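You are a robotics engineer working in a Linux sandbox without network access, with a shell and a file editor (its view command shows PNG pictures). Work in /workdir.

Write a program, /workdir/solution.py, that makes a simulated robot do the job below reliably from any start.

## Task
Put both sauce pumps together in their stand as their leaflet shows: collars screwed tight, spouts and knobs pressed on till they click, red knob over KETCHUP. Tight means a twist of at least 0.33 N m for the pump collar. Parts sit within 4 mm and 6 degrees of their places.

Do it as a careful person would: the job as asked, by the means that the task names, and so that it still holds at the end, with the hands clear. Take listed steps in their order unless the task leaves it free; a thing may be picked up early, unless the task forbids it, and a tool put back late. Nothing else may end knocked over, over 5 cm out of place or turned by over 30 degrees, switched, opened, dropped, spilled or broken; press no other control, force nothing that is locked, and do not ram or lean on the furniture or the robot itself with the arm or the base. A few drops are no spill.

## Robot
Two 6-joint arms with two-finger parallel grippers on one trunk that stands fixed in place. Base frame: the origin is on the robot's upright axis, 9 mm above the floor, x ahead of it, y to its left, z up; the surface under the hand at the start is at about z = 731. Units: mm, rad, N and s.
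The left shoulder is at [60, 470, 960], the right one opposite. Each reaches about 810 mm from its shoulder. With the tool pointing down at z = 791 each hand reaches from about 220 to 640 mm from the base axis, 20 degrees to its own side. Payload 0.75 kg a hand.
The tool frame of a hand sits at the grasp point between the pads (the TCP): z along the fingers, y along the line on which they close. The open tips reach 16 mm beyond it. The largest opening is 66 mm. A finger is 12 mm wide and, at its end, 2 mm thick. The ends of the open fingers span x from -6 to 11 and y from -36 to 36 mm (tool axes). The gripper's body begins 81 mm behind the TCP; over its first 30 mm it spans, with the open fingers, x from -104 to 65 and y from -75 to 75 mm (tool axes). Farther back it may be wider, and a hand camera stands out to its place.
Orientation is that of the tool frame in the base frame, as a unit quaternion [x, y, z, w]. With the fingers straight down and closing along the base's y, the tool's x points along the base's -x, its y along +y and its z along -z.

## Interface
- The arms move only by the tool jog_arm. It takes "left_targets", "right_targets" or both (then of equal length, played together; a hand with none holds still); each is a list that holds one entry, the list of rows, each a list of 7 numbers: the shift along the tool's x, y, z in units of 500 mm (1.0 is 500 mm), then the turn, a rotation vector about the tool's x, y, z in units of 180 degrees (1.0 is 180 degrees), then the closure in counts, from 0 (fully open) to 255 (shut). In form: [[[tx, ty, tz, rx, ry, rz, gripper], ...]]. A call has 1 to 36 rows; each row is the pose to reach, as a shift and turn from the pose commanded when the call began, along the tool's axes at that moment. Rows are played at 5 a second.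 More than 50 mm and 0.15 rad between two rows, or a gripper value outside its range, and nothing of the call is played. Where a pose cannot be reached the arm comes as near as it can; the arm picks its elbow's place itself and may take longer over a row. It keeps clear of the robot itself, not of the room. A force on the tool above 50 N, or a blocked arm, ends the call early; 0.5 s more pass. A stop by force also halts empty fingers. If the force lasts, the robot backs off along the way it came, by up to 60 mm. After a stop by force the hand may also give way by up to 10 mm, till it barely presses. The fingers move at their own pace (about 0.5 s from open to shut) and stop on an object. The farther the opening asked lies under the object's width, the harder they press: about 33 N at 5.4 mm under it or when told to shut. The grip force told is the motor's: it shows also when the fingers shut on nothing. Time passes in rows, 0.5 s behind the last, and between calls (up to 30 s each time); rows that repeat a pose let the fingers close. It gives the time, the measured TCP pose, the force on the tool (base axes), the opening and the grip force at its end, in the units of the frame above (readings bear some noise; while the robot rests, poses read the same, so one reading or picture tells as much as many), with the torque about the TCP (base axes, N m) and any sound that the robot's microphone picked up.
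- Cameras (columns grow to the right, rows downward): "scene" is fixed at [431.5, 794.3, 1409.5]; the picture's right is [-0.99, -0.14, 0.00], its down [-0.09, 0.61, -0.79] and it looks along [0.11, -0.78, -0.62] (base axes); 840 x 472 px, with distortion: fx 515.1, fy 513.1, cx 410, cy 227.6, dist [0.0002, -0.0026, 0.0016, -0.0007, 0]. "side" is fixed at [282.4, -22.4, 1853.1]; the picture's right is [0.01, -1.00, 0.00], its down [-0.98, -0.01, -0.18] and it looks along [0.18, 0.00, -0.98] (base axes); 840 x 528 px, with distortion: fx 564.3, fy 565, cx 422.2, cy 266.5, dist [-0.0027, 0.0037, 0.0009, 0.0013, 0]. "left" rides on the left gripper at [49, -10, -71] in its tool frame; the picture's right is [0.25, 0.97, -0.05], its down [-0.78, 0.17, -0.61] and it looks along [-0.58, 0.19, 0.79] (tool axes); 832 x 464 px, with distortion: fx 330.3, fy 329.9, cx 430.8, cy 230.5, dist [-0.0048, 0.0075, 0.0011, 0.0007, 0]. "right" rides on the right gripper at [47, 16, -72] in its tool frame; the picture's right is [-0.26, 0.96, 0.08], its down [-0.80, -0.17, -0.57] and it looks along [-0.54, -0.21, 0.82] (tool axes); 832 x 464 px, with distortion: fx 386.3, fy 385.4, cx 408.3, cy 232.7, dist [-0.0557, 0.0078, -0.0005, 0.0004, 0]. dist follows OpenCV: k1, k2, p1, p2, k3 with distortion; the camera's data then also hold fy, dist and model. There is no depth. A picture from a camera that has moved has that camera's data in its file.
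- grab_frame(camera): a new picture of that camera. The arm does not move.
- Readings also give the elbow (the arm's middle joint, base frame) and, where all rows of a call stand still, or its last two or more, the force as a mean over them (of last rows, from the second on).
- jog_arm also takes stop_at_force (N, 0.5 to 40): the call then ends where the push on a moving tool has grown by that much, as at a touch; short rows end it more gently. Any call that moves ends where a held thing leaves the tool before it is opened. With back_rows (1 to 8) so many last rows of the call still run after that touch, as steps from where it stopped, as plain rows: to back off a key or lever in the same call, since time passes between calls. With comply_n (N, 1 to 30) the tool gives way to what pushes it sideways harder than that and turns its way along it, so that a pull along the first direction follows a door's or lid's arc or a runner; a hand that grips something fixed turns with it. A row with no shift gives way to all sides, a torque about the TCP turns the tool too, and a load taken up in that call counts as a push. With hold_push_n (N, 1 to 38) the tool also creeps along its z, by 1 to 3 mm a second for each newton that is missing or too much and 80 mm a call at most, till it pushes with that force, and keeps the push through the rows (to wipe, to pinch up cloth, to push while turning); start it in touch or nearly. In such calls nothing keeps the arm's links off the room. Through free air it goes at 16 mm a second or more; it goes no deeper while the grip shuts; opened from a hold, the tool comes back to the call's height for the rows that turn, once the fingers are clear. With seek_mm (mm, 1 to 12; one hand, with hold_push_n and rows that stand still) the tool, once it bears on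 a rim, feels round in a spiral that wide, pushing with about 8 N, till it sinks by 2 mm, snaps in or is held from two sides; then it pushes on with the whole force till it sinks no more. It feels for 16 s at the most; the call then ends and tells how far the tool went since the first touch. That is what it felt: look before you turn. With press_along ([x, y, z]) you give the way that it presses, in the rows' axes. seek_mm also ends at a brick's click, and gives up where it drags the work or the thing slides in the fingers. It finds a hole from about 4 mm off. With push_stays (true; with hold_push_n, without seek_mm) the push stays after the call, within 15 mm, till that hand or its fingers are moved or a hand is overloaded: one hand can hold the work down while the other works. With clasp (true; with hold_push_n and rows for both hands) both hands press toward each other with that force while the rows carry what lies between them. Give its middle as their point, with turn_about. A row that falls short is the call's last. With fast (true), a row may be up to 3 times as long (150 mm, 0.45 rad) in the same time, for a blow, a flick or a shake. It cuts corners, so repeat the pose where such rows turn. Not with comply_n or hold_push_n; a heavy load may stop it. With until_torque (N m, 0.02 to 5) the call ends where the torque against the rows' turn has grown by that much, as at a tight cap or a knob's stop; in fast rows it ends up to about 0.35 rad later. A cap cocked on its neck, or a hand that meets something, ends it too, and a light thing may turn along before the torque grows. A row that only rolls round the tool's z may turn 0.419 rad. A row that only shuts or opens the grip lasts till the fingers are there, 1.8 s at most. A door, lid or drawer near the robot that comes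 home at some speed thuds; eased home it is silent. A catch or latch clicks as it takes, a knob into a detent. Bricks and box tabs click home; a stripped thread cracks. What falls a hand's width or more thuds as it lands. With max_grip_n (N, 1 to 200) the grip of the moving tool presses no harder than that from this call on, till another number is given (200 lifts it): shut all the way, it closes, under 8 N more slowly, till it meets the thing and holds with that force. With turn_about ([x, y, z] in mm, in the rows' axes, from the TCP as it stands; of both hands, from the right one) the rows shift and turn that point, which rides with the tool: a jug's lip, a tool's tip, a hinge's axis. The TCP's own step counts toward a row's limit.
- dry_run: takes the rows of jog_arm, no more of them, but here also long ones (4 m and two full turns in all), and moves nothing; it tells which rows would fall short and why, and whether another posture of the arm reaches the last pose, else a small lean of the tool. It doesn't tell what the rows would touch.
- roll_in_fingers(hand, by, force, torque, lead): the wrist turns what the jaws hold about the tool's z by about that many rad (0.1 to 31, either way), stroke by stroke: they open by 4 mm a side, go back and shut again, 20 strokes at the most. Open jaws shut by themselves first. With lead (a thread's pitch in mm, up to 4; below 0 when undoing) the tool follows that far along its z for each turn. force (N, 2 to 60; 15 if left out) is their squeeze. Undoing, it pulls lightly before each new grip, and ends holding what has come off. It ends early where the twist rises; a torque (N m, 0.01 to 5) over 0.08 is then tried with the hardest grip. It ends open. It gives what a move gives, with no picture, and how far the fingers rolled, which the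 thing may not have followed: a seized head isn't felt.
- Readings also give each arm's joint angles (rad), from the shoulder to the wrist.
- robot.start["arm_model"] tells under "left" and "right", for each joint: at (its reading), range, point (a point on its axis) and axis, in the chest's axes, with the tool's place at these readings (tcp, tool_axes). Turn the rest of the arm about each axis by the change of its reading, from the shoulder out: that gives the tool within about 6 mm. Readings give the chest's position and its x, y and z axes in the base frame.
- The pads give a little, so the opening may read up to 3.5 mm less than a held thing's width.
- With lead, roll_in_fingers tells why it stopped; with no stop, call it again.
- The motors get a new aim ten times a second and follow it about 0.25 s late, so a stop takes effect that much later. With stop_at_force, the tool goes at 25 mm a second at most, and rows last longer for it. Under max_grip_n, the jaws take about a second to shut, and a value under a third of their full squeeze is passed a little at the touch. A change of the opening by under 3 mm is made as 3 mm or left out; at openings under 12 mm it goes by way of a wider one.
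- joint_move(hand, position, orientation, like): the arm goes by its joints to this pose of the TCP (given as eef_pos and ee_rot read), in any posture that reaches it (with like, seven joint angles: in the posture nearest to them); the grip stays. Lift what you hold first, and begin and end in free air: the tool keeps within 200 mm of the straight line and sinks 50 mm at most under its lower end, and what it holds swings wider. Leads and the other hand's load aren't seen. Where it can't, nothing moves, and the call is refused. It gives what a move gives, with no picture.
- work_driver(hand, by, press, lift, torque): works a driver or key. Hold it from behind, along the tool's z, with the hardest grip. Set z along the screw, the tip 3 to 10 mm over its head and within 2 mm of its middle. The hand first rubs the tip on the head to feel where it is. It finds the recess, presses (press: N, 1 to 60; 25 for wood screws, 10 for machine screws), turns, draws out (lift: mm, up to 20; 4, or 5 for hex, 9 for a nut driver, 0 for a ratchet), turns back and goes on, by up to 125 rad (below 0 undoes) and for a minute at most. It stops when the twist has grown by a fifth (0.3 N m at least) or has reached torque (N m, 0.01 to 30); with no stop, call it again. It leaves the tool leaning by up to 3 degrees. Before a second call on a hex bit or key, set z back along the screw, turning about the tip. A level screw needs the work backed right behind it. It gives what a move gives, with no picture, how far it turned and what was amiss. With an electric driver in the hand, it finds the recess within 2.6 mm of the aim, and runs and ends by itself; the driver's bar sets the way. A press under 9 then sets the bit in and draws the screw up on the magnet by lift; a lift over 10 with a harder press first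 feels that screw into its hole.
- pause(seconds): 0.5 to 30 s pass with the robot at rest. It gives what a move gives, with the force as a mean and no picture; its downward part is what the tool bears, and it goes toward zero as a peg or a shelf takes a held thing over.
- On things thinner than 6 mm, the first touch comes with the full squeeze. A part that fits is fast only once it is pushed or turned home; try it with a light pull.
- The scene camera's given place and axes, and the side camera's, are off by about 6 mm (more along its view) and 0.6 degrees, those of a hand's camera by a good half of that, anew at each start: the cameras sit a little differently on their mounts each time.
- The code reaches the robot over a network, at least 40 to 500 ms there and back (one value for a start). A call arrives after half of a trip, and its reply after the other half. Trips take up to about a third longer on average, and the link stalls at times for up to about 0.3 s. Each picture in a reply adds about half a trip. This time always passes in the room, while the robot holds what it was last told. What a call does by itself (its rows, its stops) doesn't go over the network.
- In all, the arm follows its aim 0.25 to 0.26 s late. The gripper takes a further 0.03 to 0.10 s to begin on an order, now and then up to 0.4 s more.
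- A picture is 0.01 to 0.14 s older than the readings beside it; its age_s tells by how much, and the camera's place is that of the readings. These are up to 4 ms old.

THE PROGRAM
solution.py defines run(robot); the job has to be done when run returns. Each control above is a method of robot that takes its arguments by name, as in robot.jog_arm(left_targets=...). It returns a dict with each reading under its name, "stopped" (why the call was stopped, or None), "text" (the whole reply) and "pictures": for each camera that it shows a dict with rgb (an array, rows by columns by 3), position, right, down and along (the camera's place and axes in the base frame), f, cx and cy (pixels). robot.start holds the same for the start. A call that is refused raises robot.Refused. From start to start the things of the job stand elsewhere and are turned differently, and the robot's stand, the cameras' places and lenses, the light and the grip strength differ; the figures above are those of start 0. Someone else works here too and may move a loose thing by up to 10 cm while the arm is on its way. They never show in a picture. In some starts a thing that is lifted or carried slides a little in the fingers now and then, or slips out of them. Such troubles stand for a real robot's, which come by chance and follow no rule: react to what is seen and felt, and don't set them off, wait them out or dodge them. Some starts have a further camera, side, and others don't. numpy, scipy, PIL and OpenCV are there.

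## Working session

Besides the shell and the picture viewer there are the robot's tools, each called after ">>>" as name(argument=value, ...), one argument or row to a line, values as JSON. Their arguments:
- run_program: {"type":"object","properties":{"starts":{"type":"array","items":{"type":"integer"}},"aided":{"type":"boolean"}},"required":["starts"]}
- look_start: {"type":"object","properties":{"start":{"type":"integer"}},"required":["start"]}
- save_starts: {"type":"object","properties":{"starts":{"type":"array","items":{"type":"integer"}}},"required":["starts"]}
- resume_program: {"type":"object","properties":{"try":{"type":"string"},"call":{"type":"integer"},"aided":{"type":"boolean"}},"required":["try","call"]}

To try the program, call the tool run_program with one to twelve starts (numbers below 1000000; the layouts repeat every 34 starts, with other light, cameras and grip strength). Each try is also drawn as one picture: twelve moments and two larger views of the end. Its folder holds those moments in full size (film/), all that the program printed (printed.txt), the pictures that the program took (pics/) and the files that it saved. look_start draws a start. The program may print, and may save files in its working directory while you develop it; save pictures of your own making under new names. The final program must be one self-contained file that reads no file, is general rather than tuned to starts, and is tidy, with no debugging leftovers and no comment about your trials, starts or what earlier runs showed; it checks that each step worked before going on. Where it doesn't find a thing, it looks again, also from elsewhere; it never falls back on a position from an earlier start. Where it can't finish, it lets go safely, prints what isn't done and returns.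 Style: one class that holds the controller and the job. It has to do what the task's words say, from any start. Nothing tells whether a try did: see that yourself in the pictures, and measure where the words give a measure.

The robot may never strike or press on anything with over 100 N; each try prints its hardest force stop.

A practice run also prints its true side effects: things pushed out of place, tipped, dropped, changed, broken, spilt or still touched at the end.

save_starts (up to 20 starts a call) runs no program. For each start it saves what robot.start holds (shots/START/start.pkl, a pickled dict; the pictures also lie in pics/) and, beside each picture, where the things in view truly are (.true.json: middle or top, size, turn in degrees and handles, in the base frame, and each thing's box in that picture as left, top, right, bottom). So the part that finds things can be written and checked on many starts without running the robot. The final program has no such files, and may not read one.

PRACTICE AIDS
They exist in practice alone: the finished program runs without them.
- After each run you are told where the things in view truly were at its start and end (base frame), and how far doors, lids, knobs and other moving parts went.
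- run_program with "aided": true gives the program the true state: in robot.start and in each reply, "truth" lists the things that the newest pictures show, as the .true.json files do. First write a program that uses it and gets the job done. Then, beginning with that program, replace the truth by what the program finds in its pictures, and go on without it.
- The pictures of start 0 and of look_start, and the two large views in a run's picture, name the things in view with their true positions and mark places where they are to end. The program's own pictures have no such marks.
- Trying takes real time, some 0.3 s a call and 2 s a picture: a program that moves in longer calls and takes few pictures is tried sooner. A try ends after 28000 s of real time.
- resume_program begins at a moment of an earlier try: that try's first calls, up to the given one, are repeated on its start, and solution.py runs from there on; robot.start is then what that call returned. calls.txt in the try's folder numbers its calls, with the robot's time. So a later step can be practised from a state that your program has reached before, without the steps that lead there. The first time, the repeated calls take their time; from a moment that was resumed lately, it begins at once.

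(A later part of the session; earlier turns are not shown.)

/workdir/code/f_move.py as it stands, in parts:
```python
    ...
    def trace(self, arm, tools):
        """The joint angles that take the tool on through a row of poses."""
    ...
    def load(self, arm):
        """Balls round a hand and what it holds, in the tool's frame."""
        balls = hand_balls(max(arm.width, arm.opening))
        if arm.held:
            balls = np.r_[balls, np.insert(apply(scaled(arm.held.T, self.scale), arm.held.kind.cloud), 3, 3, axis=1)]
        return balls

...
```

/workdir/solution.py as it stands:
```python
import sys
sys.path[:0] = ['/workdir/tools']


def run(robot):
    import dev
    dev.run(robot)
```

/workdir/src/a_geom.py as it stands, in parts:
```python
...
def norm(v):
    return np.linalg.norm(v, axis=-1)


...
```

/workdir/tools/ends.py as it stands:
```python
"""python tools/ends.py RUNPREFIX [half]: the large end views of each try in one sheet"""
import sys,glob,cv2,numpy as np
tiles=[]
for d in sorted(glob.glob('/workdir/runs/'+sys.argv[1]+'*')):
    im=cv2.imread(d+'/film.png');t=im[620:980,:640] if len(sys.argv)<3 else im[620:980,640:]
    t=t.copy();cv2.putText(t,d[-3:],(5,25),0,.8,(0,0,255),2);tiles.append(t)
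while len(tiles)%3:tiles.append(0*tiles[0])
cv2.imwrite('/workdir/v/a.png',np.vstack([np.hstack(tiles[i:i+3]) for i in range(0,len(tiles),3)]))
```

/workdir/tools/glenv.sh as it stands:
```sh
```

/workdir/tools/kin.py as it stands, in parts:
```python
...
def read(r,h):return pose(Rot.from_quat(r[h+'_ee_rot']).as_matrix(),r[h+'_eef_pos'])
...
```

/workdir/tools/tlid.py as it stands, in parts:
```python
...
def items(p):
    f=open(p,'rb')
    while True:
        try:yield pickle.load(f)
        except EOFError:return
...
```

```bash
cd /workdir && . tools/env.sh; grep -n "JOINT_LOW" code/c_arms.py; sed -n '/^def links/,/^def hand_balls/p' code/c_arms.py | head -90; python - <<'E'
import pickle
s=pickle.load(open('/workdir/shots/411/start.pkl','rb'))
m=s['arm_model']['left']
print({k:(v if k!='joints' else [j['range'] for j in v]) for k,v in m.items()})
E
```

```text
7:JOINT_LOW, JOINT_HIGH = np.array([-3, -1.78, .07, -3, -1.8, -3]), np.array([3, 1.19, 3, 3, 2.15, 3])
39:    return q, np.minimum(np.minimum(q - JOINT_LOW, JOINT_HIGH - q).min(-1), 3 * (.975 - stretch))
def links(shoulder, q):
    """Poses of the upper arm, the forearm, the rolled forearm and the tool at joint angles q (..., 6)."""
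    upper = pose(about(Z, q[..., 0]) @ about(Y, q[..., 1]), shoulder)
    fore = upper @ pose(about(Y, q[..., 2] - np.pi / 2), UPPER_ARM)
    rolled = fore @ pose(about(X, q[..., 3]), FOREARM * X)
    tool = rolled @ pose(about(Y, q[..., 4]) @ about(X, q[..., 5])) @ pose(about(Y, np.pi / 2), HAND * X)
    return upper, fore, rolled, tool


def joints(shoulder, T, near=np.zeros(6)):
    """Joint angles for tool poses, and the angle by which they keep off their limits (below 0: out of reach)."""
    wrist = T[..., :3, 3] - HAND * T[..., :3, 2] - shoulder
    upper, lean = norm(UPPER_ARM), np.arctan2(UPPER_ARM[0], UPPER_ARM[2])
    stretch = (norm(wrist) ** 2 - upper ** 2 - FOREARM ** 2) / (2 * upper * FOREARM)
    bend = np.arccos(np.clip(stretch, -1, .99))
    swing = np.arctan2(wrist[..., 1], wrist[..., 0])
    pitch = (np.arctan2(norm(wrist[..., :2]), wrist[..., 2]) - lean
             - np.arctan2(FOREARM * np.sin(bend), upper + FOREARM * np.cos(bend)))
    M = about(Y, np.pi / 2 - pitch - bend - lean) @ about(Z, -swing) @ T[..., :3, :3] @ about(Y, -np.pi / 2)
    one, other = (np.stack([swing, pitch, bend + lean, np.arctan2(sign * M[..., 1, 0], -sign * M[..., 2, 0]),
                            sign * np.arccos(np.clip(M[..., 0, 0], -1, 1)),
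                            np.arctan2(sign * M[..., 0, 1], sign * M[..., 0, 2])], -1) for sign in (1, -1))
    q = np.where((norm(one - near) < norm(other - near))[..., None], one, other)
    return q, np.minimum(np.minimum(q - JOINT_LOW, JOINT_HIGH - q).min(-1), 3 * (.975 - stretch))


def joint_twists(shoulder, q):
    """Each joint's axis and the speed that it gives to the point at the origin, as columns."""
    upper, fore, rolled, tool = links(shoulder, q)
    axes = np.array([Z, upper[:3, 1], upper[:3, 1], fore[:3, 0], rolled[:3, 1], tool[:3, 2]])
    return np.r_[axes.T, np.cross([shoulder, shoulder, fore[:3, 3]] + [rolled[:3, 3]] * 3, axes).T]


def sag_and_play(q):
    """How far the joints hang beyond their aim by their weight, and how far friction holds them back."""
    upper, fore, rolled, tool = links(np.zeros(3), q)
    hand = .08 * tool[..., :3, 2]
    forearm = hand + .452 * fore[..., :3, 0]
    whole = forearm + .00261 * fore[..., :3, 3]
    load = np.stack([9.81 * (np.cross(Z, lever) * axis).sum(-1) for lever, axis in (
        (whole, Z), (whole, upper[..., :3, 1]), (forearm, upper[..., :3, 1]), (hand, fore[..., :3, 0]),
        (hand, rolled[..., :3, 1]), (hand, Z))], -1)
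    return ((load * [0, .123, .11, 1.2, .5, 0] + [0, .1, 0, 0, 0, 0]) * DEG,
            (np.abs(load) * [0, .06, 0, 0, 0, 0] + [.24, .15, .37, .12, .1, .12]) * DEG)


def joint_line(stops, step=.025):
    """Joint angles every few steps on straight lines through some stops."""
    stops = np.array(stops)
    way = np.r_[0, np.cumsum(norm(np.diff(stops, axis=0) * [1, 1, .7, .35, .35, .25]) + 1e-9)]
    marks = np.linspace(0, way[-1], int(way[-1] / step) + 2)
    return np.transpose([np.interp(marks, way, angles) for angles in stops.T])


def eased(rows):
    """The shares of a way that a few more than so many rows cover, starting and ending slowly."""
    steps = np.arange(int(rows + 1.7)) + .5
    steps = np.minimum(steps, steps[::-1]).clip(None, 1.7)
    return np.cumsum(steps) / steps.sum()


def tool_axes(azimuth, tilt, bank=0):
    """The tool leaning from straight down toward an azimuth, with the camera on its near side."""
    return about(Z, azimuth) @ about(X, bank) @ about(Y, -np.asarray(tilt, float)) @ DOWN


def balls_in(x0, x1, y0, y1, z0, z1, radius):
    """Balls (x, y, z, radius) that fill a box, with a little to spare."""
    rows = [np.linspace(a + radius, b - radius, max(round((b - a) / radius / 1.5), 1))
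            for a, b in ((x0, x1), (y0, y1), (z0, z1))]
    return [(*centre, radius * 1.15 + 3) for centre in itertools.product(*rows)]


def finger_balls():
    found, levels = [], [-64, -50, -39.5, 16.7]
    for z in (16.7, 14, 11, 7.5, 3.5, -1, -6, -12, -19, -27, -36, -46, -56, -66):
        spare = max(10 - z, 0) / 25
        x0, x1 = np.interp(z, levels, [-24, -27, -21.9, -1.8]), np.interp(z, levels, [26, 28, 19, 8.3])
        faces = np.interp(z, levels, [8.9, 7, 5.65, .16]), np.interp(z, levels, [24.6, 24.6, 24.6, 1.15])
        found += [(x, y, z + .109 * y, spare) for x in np.linspace(x0, x1, 3) for y in faces[z > 12:]]
    return np.array(found)


FINGER_BALLS = finger_balls()
PALM_BALLS = np.array(balls_in(-27, 27, -75, 75, -108, -80, 14) + balls_in(-104, -24, -23, 23, -145, -100, 20)
                      + balls_in(-30, 30, -32, 32, -230, -108, 27) + balls_in(27, 65, -24, 24, -111, -72, 10))


def hand_balls(opening):
{'at': [0.91543, 0.34191, 0.0, 1.23412, 0.0014, 1.58965, 0.91089], 'range': [[-3.05433, 3.05433], [-1.81514, 1.22173], [0.0, 0.0], [0.03491, 3.10669], [-3.05433, 3.05433], [-1.8326, 2.19911], [-3.05433, 3.05433]], 'point': [[60.0, 470.0, -48.1], [60.0, 470.0, 0.0], [60.0, 470.0, 0.0], [155.5, 345.8, 262.7], [277.4, 187.2, 261.6], [338.4, 107.9, 261.1], [336.7, 109.9, 156.3]], 'axis': [[0.0, 0.0, -1.0], [0.7928, 0.6095, 0.0], [0.0, 0.0, 0.0], [0.7928, 0.6095, 0.0], [-0.6095, 0.7928, 0.0053], [0.7928, 0.6095, -0.0013], [0.0158, -0.0183, 0.9997]], 'slides': [False, False, False, False, False, False, False], 'tcp': [335.3, 111.6, 61.4], 'tool_axes': [[-0.9999, 0.0035, 0.0151], [0.0038, 0.9998, 0.0183], [-0.015, 0.0183, -0.9997]]}
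```

```bash
cd /workdir && . tools/env.sh; python - <<'E'
# zero-length hops in the logs: how far they moved, how long they took; and postures at which withdraw ended
from dev import *
import re
rows=[];ends=[]
for d in sorted(glob.glob('runs/04[02]_*'))+sorted(glob.glob('runs/03[07]_*')):
    if not os.path.exists(d+'/calls.pkl'):continue
    h=open(d+'/calls.pkl','rb');last=None;calls={}
    while True:
        try:n,name,k,r=pickle.load(h)
        except Exception:break
        if 'left_joint angles' not in r:continue
        calls[n]=r
        if name=='joint_move' and last is not None:
            a=np.array(last[k['hand']+'_joint angles']);b=np.array(r[k['hand']+'_joint angles'])
            if np.abs(a-k['like']).max()<.02:rows.append((d[5:],n,r['time']-last['time'],np.abs(a-b).max(),norm(np.array(r[k['hand']+'_eef_pos'])-last[k['hand']+'_eef_pos']),a[5]))
        last=r
    L_=open(d+'/trace.txt').read().split('\n')
    for i,l in enumerate(L_):
        w=l.split()
        if len(w)>3 and w[2]=='withdraw':
            for l2 in L_[i+1:i+4]:
                w2=l2.split()
                if len(w2)>3 and w2[2]=='glide' and int(w2[0]) in calls:
                    ends.append(np.delete(calls[int(w2[0])][w[3]+'_joint angles'],2));break
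print(len(rows));rows.sort(key=lambda r:-r[3])
for r in rows[:6]:print(r)
print([r[:2]+tuple(np.round(r[2:],3)) for r in rows if r[1]>40][:20])
ends=np.array(ends);np.set_printoptions(precision=3);print(len(ends));print(np.percentile(ends,[0,.5,2,50,98,99.5,100],axis=0));print(np.sort(np.abs(ends[:,4]))[:30])
E
```

```text
100
('030_start232', 452, 1.1000000000000227, np.float64(0.020999999999999908), np.float64(19.800505044063893), np.float64(0.689))
('037_start249', 631, 0.7999999999999545, np.float64(0.014000000000000012), np.float64(1.7944358444926813), np.float64(0.429))
('042_start349', 84, 0.9000000000000057, np.float64(0.01100000000000001), np.float64(1.3152946437965893), np.float64(0.12))
('037_start249', 523, 0.8999999999999773, np.float64(0.01100000000000001), np.float64(4.4022721406110055), np.float64(0.927))
('042_start360', 98, 1.0, np.float64(0.010000000000000009), np.float64(0.921954445729375), np.float64(0.14))
('037_start249', 525, 1.0, np.float64(0.010000000000000009), np.float64(2.1470910553583953), np.float64(1.361))
[('030_start232', 452, np.float64(1.1), np.float64(0.021), np.float64(19.801), np.float64(0.689)), ('037_start249', 631, np.float64(0.8), np.float64(0.014), np.float64(1.794), np.float64(0.429)), ('042_start349', 84, np.float64(0.9), np.float64(0.011), np.float64(1.315), np.float64(0.12)), ('037_start249', 523, np.float64(0.9), np.float64(0.011), np.float64(4.402), np.float64(0.927)), ('042_start360', 98, np.float64(1.0), np.float64(0.01), np.float64(0.922), np.float64(0.14)), ('037_start249', 525, np.float64(1.0), np.float64(0.01), np.float64(2.147), np.float64(1.361)), ('042_start347', 522, np.float64(3.1), np.float64(0.009), np.float64(2.159), np.float64(1.124)), ('030_start206', 740, np.float64(2.2), np.float64(0.007), np.float64(1.187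), np.float64(1.253)), ('030_start215', 730, np.float64(1.0), np.float64(0.007), np.float64(1.319), np.float64(1.23)), ('040_start294', 551, np.float64(1.0), np.float64(0.007), np.float64(0.663), np.float64(1.009)), ('040_start294', 553, np.float64(1.0), np.float64(0.007), np.float64(1.02), np.float64(1.005)), ('042_start340', 788, np.float64(3.5), np.float64(0.007), np.float64(1.153), np.float64(0.977)), ('042_start343', 812, np.float64(1.0), np.float64(0.007), np.float64(1.849), np.float64(0.651)), ('042_start347', 504, np.float64(1.0), np.float64(0.007), np.float64(0.7), np.float64(0.897)), ('030_start206', 734, np.float64(0.9), np.float64(0.007), np.float64(1.393), np.float64(0.89)), ('030_start214', 160, np.float64(0.8), np.float64(0.007), np.float64(1.53), np.float64(0.393)), ('037_start265', 214, np.float64(3.8), np.float64(0.007), np.float64(1.5), np.float64(0.906)), ('042_start340', 782, np.float64(0.9), np.float64(0.006), np.float64(0.9), np.float64(0.644)), ('042_start347', 506, np.float64(1.0), np.float64(0.006), np.float64(1.158), np.float64(0.908)), ('040_start298', 106, np.float64(0.9), np.float64(0.005), np.float64(0.927), np.float64(1.093))]
1173
[[-0.572 -0.084  0.414 -1.651 -1.466 -2.471]
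 [ 0.162  0.271  0.499 -1.495 -1.347 -2.378]
 [ 0.331  0.449  0.605 -1.315 -1.151 -1.648]
 [ 0.695  0.784  0.949 -0.059  0.894  0.03 ]
 [ 1.06   1.012  2.069  1.142  1.43   1.394]
 [ 1.119  1.051  2.374  1.764  1.512  1.957]
 [ 1.367  1.114  2.702  1.998  1.73   2.452]]
[0.288 0.291 0.302 0.302 0.309 0.316 0.316 0.321 0.323 0.339 0.34  0.34  0.346 0.347 0.351 0.356 0.356 0.361 0.365 0.368 0.368 0.37  0.374 0.375 0.377 0.382 0.384 0.386
 0.387 0.394]
```

```bash
cd /workdir && cp build/final.py solution.py && cp build/final.py bak/final_045.py && rm -rf bak/code_045 && cp -r code bak/code_045 && python -c "import ast;ast.parse(open('solution.py').read());print('ok')"; pgrep -fa "tools/" | head; df -h /workdir | tail -1
```

```text
ok
/dev/vda        252G   24G   58G  29% /
```

>>> run_program(
  starts=[412,413,414,415,416,417,418,419,420,421,422,423],
)

```text
start 412: the program ran to its end; ended at 1596 s after 935 calls; force stops 0; side effects: none; picture: runs/046_start412/film.png
truly, at the start (base frame, mm): drip pan middle [400.0, 256.0, 755.0], turned 115.0 degrees; drip grate middle [391.0, -350.0, 756.0], turned 78.0 degrees; pump barrel middle [545.0, 125.0, 793.0], turned 13.0 degrees; valve ball middle [535.0, 240.0, 756.0], turned 150.0 degrees; pump spring middle [469.0, 137.0, 772.0], turned 71.0 degrees; pump plunger middle [415.0, 112.0, 783.0], turned -51.0 degrees; sauce jar middle [625.0, 162.0, 792.0], turned -57.0 degrees; pump lid middle [625.0, 287.0, 760.0], turned 94.0 degrees; pump barrel middle [541.0, -208.0, 793.0], turned -113.0 degrees; valve ball middle [561.0, -257.0, 756.0], turned -86.0 degrees; pump spring middle [589.0, -316.0, 772.0], turned 111.0 degrees; pump plunger middle [401.0, 53.0, 783.0], turned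 -151.0 degrees; sauce jar middle [635.0, -250.0, 792.0], turned -108.0 degrees; pump lid middle [619.0, -418.0, 760.0], turned -15.0 degrees; pump collar middle [392.0, -73.0, 761.0], turned 145.0 degrees; pump spout middle [500.0, 325.0, 755.0], turned -145.0 degrees
truly, at the end (base frame, mm): drip pan middle [473.0, -41.0, 762.0], turned -91.0 degrees; drip grate middle [471.0, -41.0, 767.0], turned 89.0 degrees; pump barrel middle [580.0, 6.0, 826.0], turned 27.0 degrees; valve ball middle [580.0, 6.0, 794.0], turned 78.0 degrees; pump spring middle [580.0, 6.0, 812.0], turned 122.0 degrees; pump plunger middle [580.0, 6.0, 870.0], turned -85.0 degrees; sauce jar middle [563.0, 8.0, 799.0], turned -93.0 degrees; pump lid middle [562.0, 7.0, 849.0], turned -93.0 degrees; pump barrel middle [578.0, -96.0, 826.0], turned -129.0 degrees; valve ball middle [578.0, -96.0, 794.0], turned -58.0 degrees; pump spring middle [578.0, -96.0, 812.0], turned 130.0 degrees; pump plunger middle [577.0, -95.0, 870.0], turned -177.0 degrees; sauce jar middle [561.0, -94.0, 799.0], turned -93.0 degrees; pump lid middle [560.0, -95.0, 849.0], turned -93.0 degrees; pump collar middle [579.0, 6.0, 862.0], turned 24.0 degrees; pump spout middle [506.0, 11.0, 874.0], turned -93.0 degrees
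Both pumps are put together.

start 413: the program ran to its end; ended at 1913 s after 954 calls; force stops 0; side effects: none; picture: runs/046_start413/film.png
truly, at the start (base frame, mm): drip pan middle [396.0, 92.0, 755.0], turned 95.0 degrees; drip grate middle [444.0, -414.0, 756.0], turned 95.0 degrees; pump barrel middle [531.0, 33.0, 796.0], turned -81.0 degrees; valve ball middle [413.0, 222.0, 756.0], turned 66.0 degrees; pump spring middle [397.0, -41.0, 773.0], turned 130.0 degrees; pump plunger middle [553.0, 138.0, 785.0], turned -167.0 degrees; sauce jar middle [623.0, 84.0, 794.0], turned -49.0 degrees; pump lid middle [625.0, 236.0, 761.0], turned -112.0 degrees; pump barrel middle [406.0, -217.0, 796.0], turned -96.0 degrees; valve ball middle [462.0, -538.0, 756.0], turned -130.0 degrees; pump spring middle [567.0, -410.0, 773.0], turned 52.0 degrees; pump plunger middle [411.0, -159.0, 785.0], turned -56.0 degrees; sauce jar middle [641.0, -329.0, 794.0], turned 149.0 degrees; pump lid middle [661.0, -466.0, 761.0], turned 68.0 degrees; pump collar middle [468.0, 57.0, 761.0], turned -129.0 degrees; pump spout middle [491.0, 203.0, 755.0], turned 4.0 degrees
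truly, at the end (base frame, mm): drip pan middle [472.0, -146.0, 763.0], turned 95.0 degrees; drip grate middle [471.0, -148.0, 768.0], turned 95.0 degrees; pump barrel middle [577.0, -86.0, 829.0], turned -93.0 degrees; valve ball middle [577.0, -86.0, 796.0], turned -2.0 degrees; pump spring middle [577.0, -86.0, 815.0], turned 142.0 degrees; pump plunger middle [577.0, -85.0, 876.0], turned 151.0 degrees; sauce jar middle [560.0, -86.0, 802.0], turned -87.0 degrees; pump lid middle [560.0, -86.0, 854.0], turned -88.0 degrees; pump barrel middle [587.0, -192.0, 829.0], turned -119.0 degrees; valve ball middle [587.0, -192.0, 796.0], turned -156.0 degrees; pump spring middle [587.0, -192.0, 815.0], turned 65.0 degrees; pump plunger middle [587.0, -192.0, 876.0], turned -84.0 degrees; sauce jar middle [569.0, -192.0, 802.0], turned 93.0 degrees; pump lid middle [568.0, -193.0, 854.0], turned -87.0 degrees; pump collar middle [578.0, -86.0, 867.0], turned 17.0 degrees; pump spout middle [500.0, -89.0, 880.0], turned -86.0 degrees
Both pumps are put together.

start 414: the program ran to its end; ended at 1493 s after 874 calls; force stops 0; side effects: none; picture: runs/046_start414/film.png
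truly, at the start (base frame, mm): drip pan middle [424.0, 214.0, 766.0], turned 90.0 degrees; drip grate middle [436.0, -268.0, 767.0], turned 77.0 degrees; pump barrel middle [545.0, 140.0, 806.0], turned 100.0 degrees; valve ball middle [410.0, 27.0, 767.0], turned 162.0 degrees; pump spring middle [559.0, 247.0, 784.0], turned -17.0 degrees; pump plunger middle [544.0, 204.0, 795.0], turned 65.0 degrees; sauce jar middle [631.0, 181.0, 805.0], turned 167.0 degrees; pump lid middle [638.0, 308.0, 772.0], turned -97.0 degrees; pump barrel middle [550.0, -204.0, 806.0], turned 112.0 degrees; valve ball middle [468.0, -417.0, 767.0], turned 115.0 degrees; pump spring middle [518.0, -342.0, 784.0], turned 156.0 degrees; pump plunger middle [563.0, -291.0, 795.0], turned 161.0 degrees; sauce jar middle [636.0, -216.0, 805.0], turned -3.0 degrees; pump lid middle [644.0, -376.0, 772.0], turned 83.0 degrees; pump collar middle [484.0, 149.0, 772.0], turned -149.0 degrees; pump spout middle [520.0, 336.0, 787.0], turned -89.0 degrees
truly, at the end (base frame, mm): drip pan middle [474.0, -32.0, 774.0], turned 91.0 degrees; drip grate middle [473.0, -32.0, 779.0], turned 91.0 degrees; pump barrel middle [582.0, 24.0, 839.0], turned 59.0 degrees; valve ball middle [582.0, 24.0, 807.0], turned 151.0 degrees; pump spring middle [582.0, 24.0, 825.0], turned 48.0 degrees; pump plunger middle [580.0, 24.0, 885.0], turned 94.0 degrees; sauce jar middle [564.0, 22.0, 812.0], turned 92.0 degrees; pump lid middle [563.0, 24.0, 864.0], turned -88.0 degrees; pump barrel middle [585.0, -85.0, 839.0], turned 98.0 degrees; valve ball middle [585.0, -85.0, 807.0], turned 144.0 degrees; pump spring middle [584.0, -86.0, 825.0], turned 126.0 degrees; pump plunger middle [585.0, -85.0, 885.0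], turned 135.0 degrees; sauce jar middle [567.0, -84.0, 812.0], turned 89.0 degrees; pump lid middle [567.0, -84.0, 864.0], turned -92.0 degrees; pump collar middle [581.0, 24.0, 877.0], turned -66.0 degrees; pump spout middle [504.0, 23.0, 890.0], turned -90.0 degrees
Both pumps are put together.

start 415: the program ran to its end; ended at 1742 s after 1020 calls; force stops 0; side effects: none; picture: runs/046_start415/film.png
truly, at the start (base frame, mm): drip pan middle [442.0, 230.0, 758.0], turned 93.0 degrees; drip grate middle [472.0, -282.0, 759.0], turned -86.0 degrees; pump barrel middle [564.0, 152.0, 796.0], turned -123.0 degrees; valve ball middle [423.0, 360.0, 759.0], turned 55.0 degrees; pump spring middle [580.0, 309.0, 775.0], turned -67.0 degrees; pump plunger middle [560.0, 213.0, 786.0], turned 54.0 degrees; sauce jar middle [652.0, 197.0, 795.0], turned -20.0 degrees; pump lid middle [655.0, 329.0, 763.0], turned 4.0 degrees; pump barrel middle [441.0, -117.0, 796.0], turned 106.0 degrees; valve ball middle [510.0, -401.0, 759.0], turned 100.0 degrees; pump spring middle [664.0, -421.0, 751.0], turned -178.0 degrees; pump plunger middle [586.0, -140.0, 786.0], turned 159.0 degrees; sauce jar middle [664.0, -181.0, 795.0], turned -50.0 degrees; pump lid middle [671.0, -313.0, 763.0], turned 18.0 degrees; pump collar middle [427.0, -19.0, 764.0], turned -16.0 degrees; pump spout middle [503.0, 363.0, 754.0], turned 59.0 degrees
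truly, at the end (base frame, mm): drip pan middle [504.0, -16.0, 766.0], turned 93.0 degrees; drip grate middle [504.0, -18.0, 770.0], turned -87.0 degrees; pump barrel middle [607.0, 41.0, 828.0], turned -92.0 degrees; valve ball middle [607.0, 41.0, 797.0], turned 19.0 degrees; pump spring middle [607.0, 41.0, 815.0], turned -37.0 degrees; pump plunger middle [607.0, 40.0, 872.0], turned 98.0 degrees; sauce jar middle [589.0, 39.0, 803.0], turned -89.0 degrees; pump lid middle [589.0, 40.0, 852.0], turned -89.0 degrees; pump barrel middle [615.0, -60.0, 828.0], turned 37.0 degrees; valve ball middle [615.0, -60.0, 797.0], turned 134.0 degrees; pump spring middle [615.0, -60.0, 815.0], turned -117.0 degrees; pump plunger middle [615.0, -61.0, 872.0], turned 107.0 degrees; sauce jar middle [596.0, -62.0, 803.0], turned -88.0 degrees; pump lid middle [597.0, -61.0, 852.0], turned -88.0 degrees; pump collar middle [606.0, 40.0, 865.0], turned 119.0 degrees; pump spout middle [533.0, 39.0, 877.0], turned -89.0 degrees
Both pumps are put together.

start 416: the program ran to its end; ended at 1552 s after 977 calls; force stops 0; side effects: none; picture: runs/046_start416/film.png
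truly, at the start (base frame, mm): drip pan middle [491.0, 259.0, 757.0], turned 82.0 degrees; drip grate middle [413.0, -260.0, 758.0], turned 75.0 degrees; pump barrel middle [600.0, 181.0, 796.0], turned -38.0 degrees; valve ball middle [581.0, 292.0, 758.0], turned 122.0 degrees; pump spring middle [615.0, 302.0, 774.0], turned 69.0 degrees; pump plunger middle [570.0, 224.0, 785.0], turned -49.0 degrees; sauce jar middle [690.0, 157.0, 794.0], turned 102.0 degrees; pump lid middle [704.0, 271.0, 762.0], turned -172.0 degrees; pump barrel middle [439.0, -109.0, 796.0], turned 120.0 degrees; valve ball middle [479.0, -251.0, 758.0], turned -60.0 degrees; pump spring middle [521.0, -394.0, 774.0], turned -110.0 degrees; pump plunger middle [567.0, -224.0, 785.0], turned -50.0 degrees; sauce jar middle [656.0, -215.0, 794.0], turned -26.0 degrees; pump lid middle [638.0, -355.0, 762.0], turned 98.0 degrees; pump collar middle [544.0, 144.0, 763.0], turned -114.0 degrees; pump spout middle [595.0, 337.0, 777.0], turned -95.0 degrees
truly, at the end (base frame, mm): drip pan middle [512.0, -14.0, 765.0], turned 85.0 degrees; drip grate middle [510.0, -14.0, 769.0], turned 85.0 degrees; pump barrel middle [623.0, 28.0, 828.0], turned 20.0 degrees; valve ball middle [623.0, 28.0, 796.0], turned 59.0 degrees; pump spring middle [623.0, 28.0, 814.0], turned 6.0 degrees; pump plunger middle [622.0, 27.0, 872.0], turned -79.0 degrees; sauce jar middle [606.0, 30.0, 802.0], turned 83.0 degrees; pump lid middle [605.0, 30.0, 852.0], turned -98.0 degrees; pump barrel middle [614.0, -73.0, 828.0], turned 64.0 degrees; valve ball middle [614.0, -73.0, 796.0], turned -52.0 degrees; pump spring middle [614.0, -73.0, 814.0], turned -149.0 degrees; pump plunger middle [614.0, -73.0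, 872.0], turned 9.0 degrees; sauce jar middle [597.0, -72.0, 802.0], turned -98.0 degrees; pump lid middle [597.0, -72.0, 852.0], turned -98.0 degrees; pump collar middle [622.0, 28.0, 864.0], turned -1.0 degrees; pump spout middle [549.0, 38.0, 876.0], turned -97.0 degrees
Both pumps are put together.

start 417: the program ran to its end; ended at 1957 s after 958 calls; force stops 0; side effects: none; picture: runs/046_start417/film.png
truly, at the start (base frame, mm): drip pan middle [428.0, 123.0, 758.0], turned 89.0 degrees; drip grate middle [390.0, -367.0, 759.0], turned -78.0 degrees; pump barrel middle [551.0, 70.0, 796.0], turned 69.0 degrees; valve ball middle [611.0, 383.0, 749.0], turned 113.0 degrees; pump spring middle [433.0, 240.0, 775.0], turned 82.0 degrees; pump plunger middle [491.0, 49.0, 786.0], turned -117.0 degrees; sauce jar middle [630.0, 41.0, 795.0], turned 172.0 degrees; pump lid middle [640.0, 168.0, 763.0], turned 76.0 degrees; pump barrel middle [396.0, -153.0, 796.0], turned -93.0 degrees; valve ball middle [405.0, -502.0, 759.0], turned 126.0 degrees; pump spring middle [510.0, -437.0, 775.0], turned 163.0 degrees; pump plunger middle [542.0, -293.0, 786.0], turned 62.0 degrees; sauce jar middle [613.0, -310.0, 795.0], turned -100.0 degrees; pump lid middle [626.0, -451.0, 763.0], turned -56.0 degrees; pump collar middle [392.0, -80.0, 764.0], turned -119.0 degrees; pump spout middle [546.0, 151.0, 758.0], turned -81.0 degrees
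truly, at the end (base frame, mm): drip pan middle [473.0, -129.0, 765.0], turned 90.0 degrees; drip grate middle [474.0, -129.0, 770.0], turned -90.0 degrees; pump barrel middle [576.0, -75.0, 828.0], turned 118.0 degrees; valve ball middle [576.0, -75.0, 797.0], turned -24.0 degrees; pump spring middle [576.0, -75.0, 814.0], turned 88.0 degrees; pump plunger middle [576.0, -75.0, 872.0], turned -125.0 degrees; sauce jar middle [559.0, -77.0, 802.0], turned 89.0 degrees; pump lid middle [558.0, -76.0, 852.0], turned -91.0 degrees; pump barrel middle [575.0, -180.0, 828.0], turned -107.0 degrees; valve ball middle [575.0, -180.0, 797.0], turned 148.0 degrees; pump spring middle [575.0, -180.0, 814.0], turned -178.0 degrees; pump plunger middle [575.0, -180.0, 872.0], turned 70.0 degrees; sauce jar middle [559.0, -180.0, 802.0], turned -93.0 degrees; pump lid middle [558.0, -180.0, 852.0], turned -94.0 degrees; pump collar middle [575.0, -76.0, 864.0], turned 120.0 degrees; pump spout middle [502.0, -75.0, 876.0], turned -91.0 degrees
Trouble: the pan has moved
Trouble: the spout does not go in
Trouble: the left arm does not reach that far
Both pumps are put together.

start 418: the program ran to its end; ended at 1838 s after 1047 calls; force stops 0; side effects: none; picture: runs/046_start418/film.png
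truly, at the start (base frame, mm): drip pan middle [467.0, 265.0, 762.0], turned 88.0 degrees; drip grate middle [435.0, -100.0, 758.0], turned -98.0 degrees; pump barrel middle [551.0, 242.0, 801.0], turned -124.0 degrees; valve ball middle [608.0, 151.0, 763.0], turned -49.0 degrees; pump spring middle [442.0, 43.0, 779.0], turned -5.0 degrees; pump plunger middle [634.0, 386.0, 791.0], turned 148.0 degrees; sauce jar middle [673.0, 186.0, 800.0], turned 107.0 degrees; pump lid middle [662.0, 314.0, 767.0], turned 97.0 degrees; pump barrel middle [484.0, -212.0, 801.0], turned 33.0 degrees; valve ball middle [495.0, -133.0, 763.0], turned -90.0 degrees; pump spring middle [441.0, -342.0, 779.0], turned 94.0 degrees; pump plunger middle [580.0, -201.0, 791.0], turned 9.0 degrees; sauce jar middle [683.0, -183.0, 800.0], turned 104.0 degrees; pump lid middle [681.0, -306.0, 767.0], turned -99.0 degrees; pump collar middle [541.0, 175.0, 768.0], turned 154.0 degrees; pump spout middle [455.0, 379.0, 760.0], turned -59.0 degrees
truly, at the end (base frame, mm): drip pan middle [515.0, -1.0, 770.0], turned 88.0 degrees; drip grate middle [514.0, -2.0, 775.0], turned -92.0 degrees; pump barrel middle [623.0, 49.0, 834.0], turned 171.0 degrees; pump plunger middle [623.0, 49.0, 878.0], turned 65.0 degrees; sauce jar middle [606.0, 50.0, 807.0], turned 88.0 degrees; pump lid middle [606.0, 50.0, 858.0], turned -94.0 degrees; pump plunger middle [618.0, -56.0, 878.0], turned -39.0 degrees; sauce jar middle [602.0, -57.0, 807.0], turned 88.0 degrees; pump lid middle [601.0, -57.0, 858.0], turned -92.0 degrees; pump collar middle [623.0, 49.0, 870.0], turned -31.0 degrees; pump spout middle [548.0, 53.0, 883.0], turned -92.0 degrees; red pump knob middle [623.0, 48.0, 914.0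], turned 72.0 degrees; pump collar middle [619.0, -57.0, 870.0], turned 40.0 degrees; pump spout middle [544.0, -55.0, 883.0], turned -91.0 degrees; yellow pump knob middle [618.0, -55.0, 915.0], turned -154.0 degrees
Trouble: the right arm was left short of its aim
Both pumps are put together.

start 419: the program ran to its end; ended at 1906 s after 1222 calls; force stops 0; side effects: none; picture: runs/046_start419/film.png
truly, at the start (base frame, mm): drip pan middle [364.0, 297.0, 755.0], turned -102.0 degrees; drip grate middle [398.0, -85.0, 752.0], turned 97.0 degrees; pump barrel middle [521.0, 196.0, 795.0], turned -167.0 degrees; valve ball middle [501.0, 383.0, 757.0], turned -150.0 degrees; pump spring middle [538.0, 292.0, 773.0], turned 12.0 degrees; pump plunger middle [434.0, 242.0, 784.0], turned -1.0 degrees; sauce jar middle [610.0, 194.0, 793.0], turned 76.0 degrees; pump lid middle [607.0, 330.0, 761.0], turned 97.0 degrees; pump barrel middle [467.0, -151.0, 795.0], turned 91.0 degrees; valve ball middle [413.0, -262.0, 757.0], turned 84.0 degrees; pump spring middle [562.0, -132.0, 773.0], turned -9.0 degrees; pump plunger middle [496.0, -342.0, 784.0], turned 164.0 degrees; sauce jar middle [640.0, -186.0, 793.0], turned -106.0 degrees; pump lid middle [651.0, -309.0, 761.0], turned 90.0 degrees; pump collar middle [471.0, 165.0, 762.0], turned -137.0 degrees; pump spout middle [493.0, 328.0, 756.0], turned 10.0 degrees
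truly, at the end (base frame, mm): drip pan middle [473.0, -8.0, 763.0], turned -86.0 degrees; drip grate middle [473.0, -6.0, 768.0], turned 94.0 degrees; pump barrel middle [576.0, 53.0, 827.0], turned 156.0 degrees; valve ball middle [576.0, 53.0, 795.0], turned -154.0 degrees; pump spring middle [576.0, 53.0, 813.0], turned -57.0 degrees; pump plunger middle [575.0, 52.0, 872.0], turned 41.0 degrees; sauce jar middle [558.0, 52.0, 801.0], turned 92.0 degrees; pump lid middle [558.0, 52.0, 851.0], turned -89.0 degrees; pump barrel middle [584.0, -49.0, 827.0], turned 57.0 degrees; valve ball middle [584.0, -49.0, 795.0], turned 46.0 degrees; pump spring middle [584.0, -49.0, 813.0], turned -60.0 degrees; pump plunger middle [582.0, -49.0, 872.0], turned 131.0 degrees; sauce jar middle [566.0, -50.0, 801.0], turned -86.0 degrees; pump lid middle [566.0, -50.0, 851.0], turned -87.0 degrees; pump collar middle [576.0, 52.0, 864.0], turned -20.0 degrees; pump spout middle [501.0, 50.0, 876.0], turned -87.0 degrees
Trouble: the collar does not go in
Trouble: the knob does not go in
Both pumps are put together.

start 420: the program ran to its end; ended at 1890 s after 982 calls; force stops 0; side effects: none; picture: runs/046_start420/film.png
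truly, at the start (base frame, mm): drip pan middle [352.0, 342.0, 756.0], turned 110.0 degrees; drip grate middle [403.0, -324.0, 753.0], turned -84.0 degrees; pump barrel middle [458.0, 165.0, 796.0], turned -5.0 degrees; valve ball middle [463.0, 395.0, 757.0], turned -154.0 degrees; pump spring middle [464.0, -325.0, 774.0], turned 165.0 degrees; pump plunger middle [511.0, 246.0, 785.0], turned 139.0 degrees; sauce jar middle [616.0, 214.0, 795.0], turned -97.0 degrees; pump lid middle [603.0, 358.0, 762.0], turned -142.0 degrees; pump barrel middle [403.0, -149.0, 796.0], turned 67.0 degrees; valve ball middle [630.0, -24.0, 757.0], turned -154.0 degrees; pump spring middle [533.0, -327.0, 774.0], turned -124.0 degrees; pump plunger middle [470.0, 308.0, 785.0], turned 61.0 degrees; sauce jar middle [636.0, -194.0, 795.0], turned -10.0 degrees; pump lid middle [641.0, -316.0, 762.0], turned -104.0 degrees; pump collar middle [393.0, -54.0, 762.0], turned -11.0 degrees; pump spout middle [480.0, 377.0, 777.0], turned -86.0 degrees
truly, at the end (base frame, mm): drip pan middle [456.0, 8.0, 764.0], turned 93.0 degrees; drip grate middle [454.0, 7.0, 769.0], turned -87.0 degrees; pump barrel middle [567.0, -39.0, 829.0], turned 56.0 degrees; valve ball middle [559.0, 67.0, 797.0], turned -80.0 degrees; pump spring middle [559.0, 66.0, 815.0], turned -150.0 degrees; pump plunger middle [567.0, -39.0, 875.0], turned 106.0 degrees; sauce jar middle [543.0, 66.0, 802.0], turned -88.0 degrees; pump lid middle [542.0, 67.0, 854.0], turned -88.0 degrees; pump barrel middle [559.0, 67.0, 829.0], turned 65.0 degrees; pump spring middle [567.0, -39.0, 815.0], turned -155.0 degrees; pump plunger middle [560.0, 68.0, 875.0], turned 68.0 degrees; sauce jar middle [550.0, -40.0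, 802.0], turned 91.0 degrees; pump lid middle [550.0, -40.0, 854.0], turned -89.0 degrees; pump collar middle [559.0, 67.0, 867.0], turned 74.0 degrees; pump spout middle [483.0, 64.0, 879.0], turned -87.0 degrees; red pump knob middle [561.0, 70.0, 912.0], turned -23.0 degrees
Both pumps are put together.

start 421: the program ran to its end; ended at 1541 s after 907 calls; force stops 0; side effects: none; picture: runs/046_start421/film.png
truly, at the start (base frame, mm): drip pan middle [397.0, 197.0, 761.0], turned 79.0 degrees; drip grate middle [402.0, -297.0, 763.0], turned -95.0 degrees; pump barrel middle [482.0, 115.0, 801.0], turned -156.0 degrees; valve ball middle [494.0, 316.0, 763.0], turned 93.0 degrees; pump spring middle [558.0, 244.0, 779.0], turned -151.0 degrees; pump plunger middle [554.0, 181.0, 790.0], turned 86.0 degrees; sauce jar middle [624.0, 139.0, 799.0], turned -148.0 degrees; pump lid middle [654.0, 275.0, 767.0], turned -92.0 degrees; pump barrel middle [476.0, -186.0, 801.0], turned -24.0 degrees; valve ball middle [451.0, -236.0, 763.0], turned 166.0 degrees; pump spring middle [440.0, -368.0, 779.0], turned 139.0 degrees; pump plunger middle [474.0, -408.0, 790.0], turned -7.0 degrees; sauce jar middle [635.0, -239.0, 799.0], turned 173.0 degrees; pump lid middle [604.0, -404.0, 767.0], turned 179.0 degrees; pump collar middle [379.0, -16.0, 766.0], turned -173.0 degrees; pump spout middle [567.0, 336.0, 757.0], turned 4.0 degrees
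truly, at the end (base frame, mm): drip pan middle [467.0, -44.0, 769.0], turned -94.0 degrees; drip grate middle [465.0, -44.0, 774.0], turned -94.0 degrees; pump barrel middle [577.0, -1.0, 834.0], turned -156.0 degrees; valve ball middle [577.0, -1.0, 801.0], turned 52.0 degrees; pump spring middle [577.0, -1.0, 820.0], turned -123.0 degrees; pump plunger middle [576.0, 0.0, 878.0], turned 28.0 degrees; sauce jar middle [560.0, 1.0, 807.0], turned -95.0 degrees; pump lid middle [559.0, 1.0, 858.0], turned -95.0 degrees; pump barrel middle [571.0, -104.0, 834.0], turned -27.0 degrees; valve ball middle [571.0, -104.0, 801.0], turned -72.0 degrees; pump spring middle [571.0, -104.0, 820.0], turned -149.0 degrees; pump plunger middle [570.0, -105.0, 878.0], turned 54.0 degrees; sauce jar middle [554.0, -103.0, 807.0], turned -96.0 degrees; pump lid middle [553.0, -103.0, 858.0], turned -96.0 degrees; pump collar middle [577.0, 0.0, 870.0], turned 69.0 degrees; pump spout middle [502.0, 6.0, 883.0], turned -94.0 degrees
Trouble: the pan is not in the grip
Trouble: something lies in the way of the barrel
Both pumps are put together.

start 422: the program ran to its end; ended at 1797 s after 923 calls; force stops 0; side effects: none; picture: runs/046_start422/film.png
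truly, at the start (base frame, mm): drip pan middle [370.0, 161.0, 754.0], turned 87.0 degrees; drip grate middle [446.0, -303.0, 755.0], turned 86.0 degrees; pump barrel middle [521.0, 110.0, 792.0], turned 46.0 degrees; valve ball middle [444.0, 67.0, 755.0], turned -177.0 degrees; pump spring middle [433.0, 202.0, 771.0], turned -6.0 degrees; pump plunger middle [515.0, 170.0, 782.0], turned 123.0 degrees; sauce jar middle [600.0, 145.0, 791.0], turned -160.0 degrees; pump lid middle [601.0, 258.0, 759.0], turned 110.0 degrees; pump barrel middle [407.0, -155.0, 792.0], turned -76.0 degrees; valve ball middle [491.0, -494.0, 745.0], turned 47.0 degrees; pump spring middle [548.0, -353.0, 771.0], turned 38.0 degrees; pump plunger middle [498.0, -396.0, 782.0], turned -70.0 degrees; sauce jar middle [632.0, -239.0, 791.0], turned 159.0 degrees; pump lid middle [635.0, -365.0, 759.0], turned 87.0 degrees; pump collar middle [445.0, 121.0, 760.0], turned -16.0 degrees; pump spout middle [484.0, 295.0, 774.0], turned -85.0 degrees
truly, at the end (base frame, mm): drip pan middle [467.0, -61.0, 761.0], turned -85.0 degrees; drip grate middle [465.0, -62.0, 766.0], turned 94.0 degrees; pump barrel middle [563.0, -1.0, 824.0], turned 109.0 degrees; valve ball middle [563.0, -1.0, 793.0], turned -105.0 degrees; pump plunger middle [563.0, -2.0, 868.0], turned 163.0 degrees; sauce jar middle [547.0, -2.0, 798.0], turned -87.0 degrees; pump lid middle [546.0, -2.0, 848.0], turned -87.0 degrees; pump barrel middle [576.0, -102.0, 824.0], turned -92.0 degrees; valve ball middle [576.0, -102.0, 793.0], turned 118.0 degrees; pump spring middle [576.0, -102.0, 810.0], turned 64.0 degrees; pump plunger middle [575.0, -102.0, 868.0], turned -21.0 degrees; sauce jar middle [557.0,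 -103.0, 798.0], turned 93.0 degrees; pump lid middle [558.0, -102.0, 848.0], turned -87.0 degrees; pump collar middle [563.0, -1.0, 860.0], turned -24.0 degrees; pump spout middle [490.0, -6.0, 872.0], turned -86.0 degrees; red pump knob middle [565.0, -4.0, 903.0], turned 18.0 degrees
Trouble: the left arm was stopped in row 6 (left hand): the held thing left the tool; the
Both pumps are put together.

start 423: the program ran to its end; ended at 2320 s after 1201 calls; force stops 0; side effects: none; picture: runs/046_start423/film.png
truly, at the start (base frame, mm): drip pan middle [484.0, 128.0, 766.0], turned 81.0 degrees; drip grate middle [443.0, -363.0, 766.0], turned 91.0 degrees; pump barrel middle [591.0, 46.0, 803.0], turned 171.0 degrees; valve ball middle [436.0, -48.0, 766.0], turned -39.0 degrees; pump spring middle [509.0, 268.0, 782.0], turned -27.0 degrees; pump plunger middle [563.0, 198.0, 793.0], turned -99.0 degrees; sauce jar middle [688.0, 58.0, 802.0], turned -162.0 degrees; pump lid middle [681.0, 178.0, 771.0], turned -170.0 degrees; pump barrel middle [567.0, -281.0, 803.0], turned -36.0 degrees; valve ball middle [505.0, -265.0, 766.0], turned 68.0 degrees; pump spring middle [562.0, -448.0, 782.0], turned -174.0 degrees; pump plunger middle [572.0, -496.0, 793.0], turned 37.0 degrees; sauce jar middle [650.0, -314.0, 802.0], turned 87.0 degrees; pump lid middle [638.0, -440.0, 771.0], turned 120.0 degrees; pump collar middle [535.0, 34.0, 771.0], turned 128.0 degrees; pump spout middle [553.0, 259.0, 765.0], turned 53.0 degrees
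truly, at the end (base frame, mm): drip pan middle [512.0, -111.0, 773.0], turned 86.0 degrees; drip grate middle [512.0, -112.0, 778.0], turned 87.0 degrees; pump barrel middle [606.0, -335.0, 773.0], turned 175.0 degrees; pump plunger middle [605.0, -291.0, 772.0], turned 178.0 degrees; sauce jar middle [603.0, -68.0, 809.0], turned 86.0 degrees; pump lid middle [604.0, -69.0, 859.0], turned -94.0 degrees; pump barrel middle [593.0, -161.0, 803.0], turned -22.0 degrees; pump plunger middle [621.0, -191.0, 836.0], turned 58.0 degrees; sauce jar middle [596.0, -170.0, 809.0], turned 86.0 degrees; pump lid middle [597.0, -172.0, 829.0], turned -119.0 degrees; pump collar middle [535.0, 35.0, 771.0], turned 128.0 degrees; pump spout middle [553.0, 260.0, 765.0], turned 53.0 degrees; red pump knob middle [514.0, -368.0, 773.0], turned 89.0 degrees; pump collar middle [410.0, -199.0, 768.0], turned -160.0 degrees; pump spout middle [479.0, -482.0, 766.0], turned 150.0 degrees; yellow pump knob middle [546.0, 105.0, 773.0], turned -35.0 degrees
Trouble: the lid has moved
Trouble: the plunger is not in its place
Trouble: something lies in the way of the plunger
Trouble: the plunger is not in its place
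Trouble: the way to the plunger is blocked
Trouble: the plunger has moved
Trouble: the plunger has moved
Trouble: the plunger has moved
Trouble: the plunger is not in its place
Trouble: the plunger cannot be reached
Trouble: the plunger is not to be seen
Trouble: the plunger is not to be seen
Trouble: the plunger has moved
Trouble: the plunger is not to be seen
Trouble: the way to the plunger is blocked
Trouble: the way to the plunger is blocked
Trouble: the plunger has moved
Trouble: the plunger is not to be seen
Trouble: the plunger has moved
Trouble: the plunger has moved
Trouble: the plunger has slid in the grip
Trouble: the plunger has slid in the grip
Trouble: the plunger has slid in the grip
Trouble: the right arm was stopped in row 10 (right hand): the held thing left the tool; 
Not done: plunger, collar, collar, knob, knob, spout, spout
```

```bash
cd /workdir && . tools/env.sh; cmp solution.py bak/final_045.py && echo same; python tools/ends.py 046; cat runs/046_start423/printed.txt | uniq -c; for d in runs/046_*; do echo $d $(wc -l < $d/printed.txt); done
```

```text
same
      1 Trouble: the lid has moved
      1 Trouble: the plunger is not in its place
      1 Trouble: something lies in the way of the plunger
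      1 Trouble: the plunger is not in its place
      1 Trouble: the way to the plunger is blocked
      3 Trouble: the plunger has moved
      1 Trouble: the plunger is not in its place
      1 Trouble: the plunger cannot be reached
      2 Trouble: the plunger is not to be seen
      1 Trouble: the plunger has moved
      1 Trouble: the plunger is not to be seen
      2 Trouble: the way to the plunger is blocked
      1 Trouble: the plunger has moved
      1 Trouble: the plunger is not to be seen
      2 Trouble: the plunger has moved
      3 Trouble: the plunger has slid in the grip
      1 Trouble: the right arm was stopped in row 10 (right hand): the held thing left the tool; 
      1 Not done: plunger, collar, collar, knob, knob, spout, spout
runs/046_start412 1
runs/046_start413 1
runs/046_start414 1
runs/046_start415 1
runs/046_start416 1
runs/046_start417 4
runs/046_start418 2
runs/046_start419 3
runs/046_start420 1
runs/046_start421 3
runs/046_start422 2
runs/046_start423 25
```

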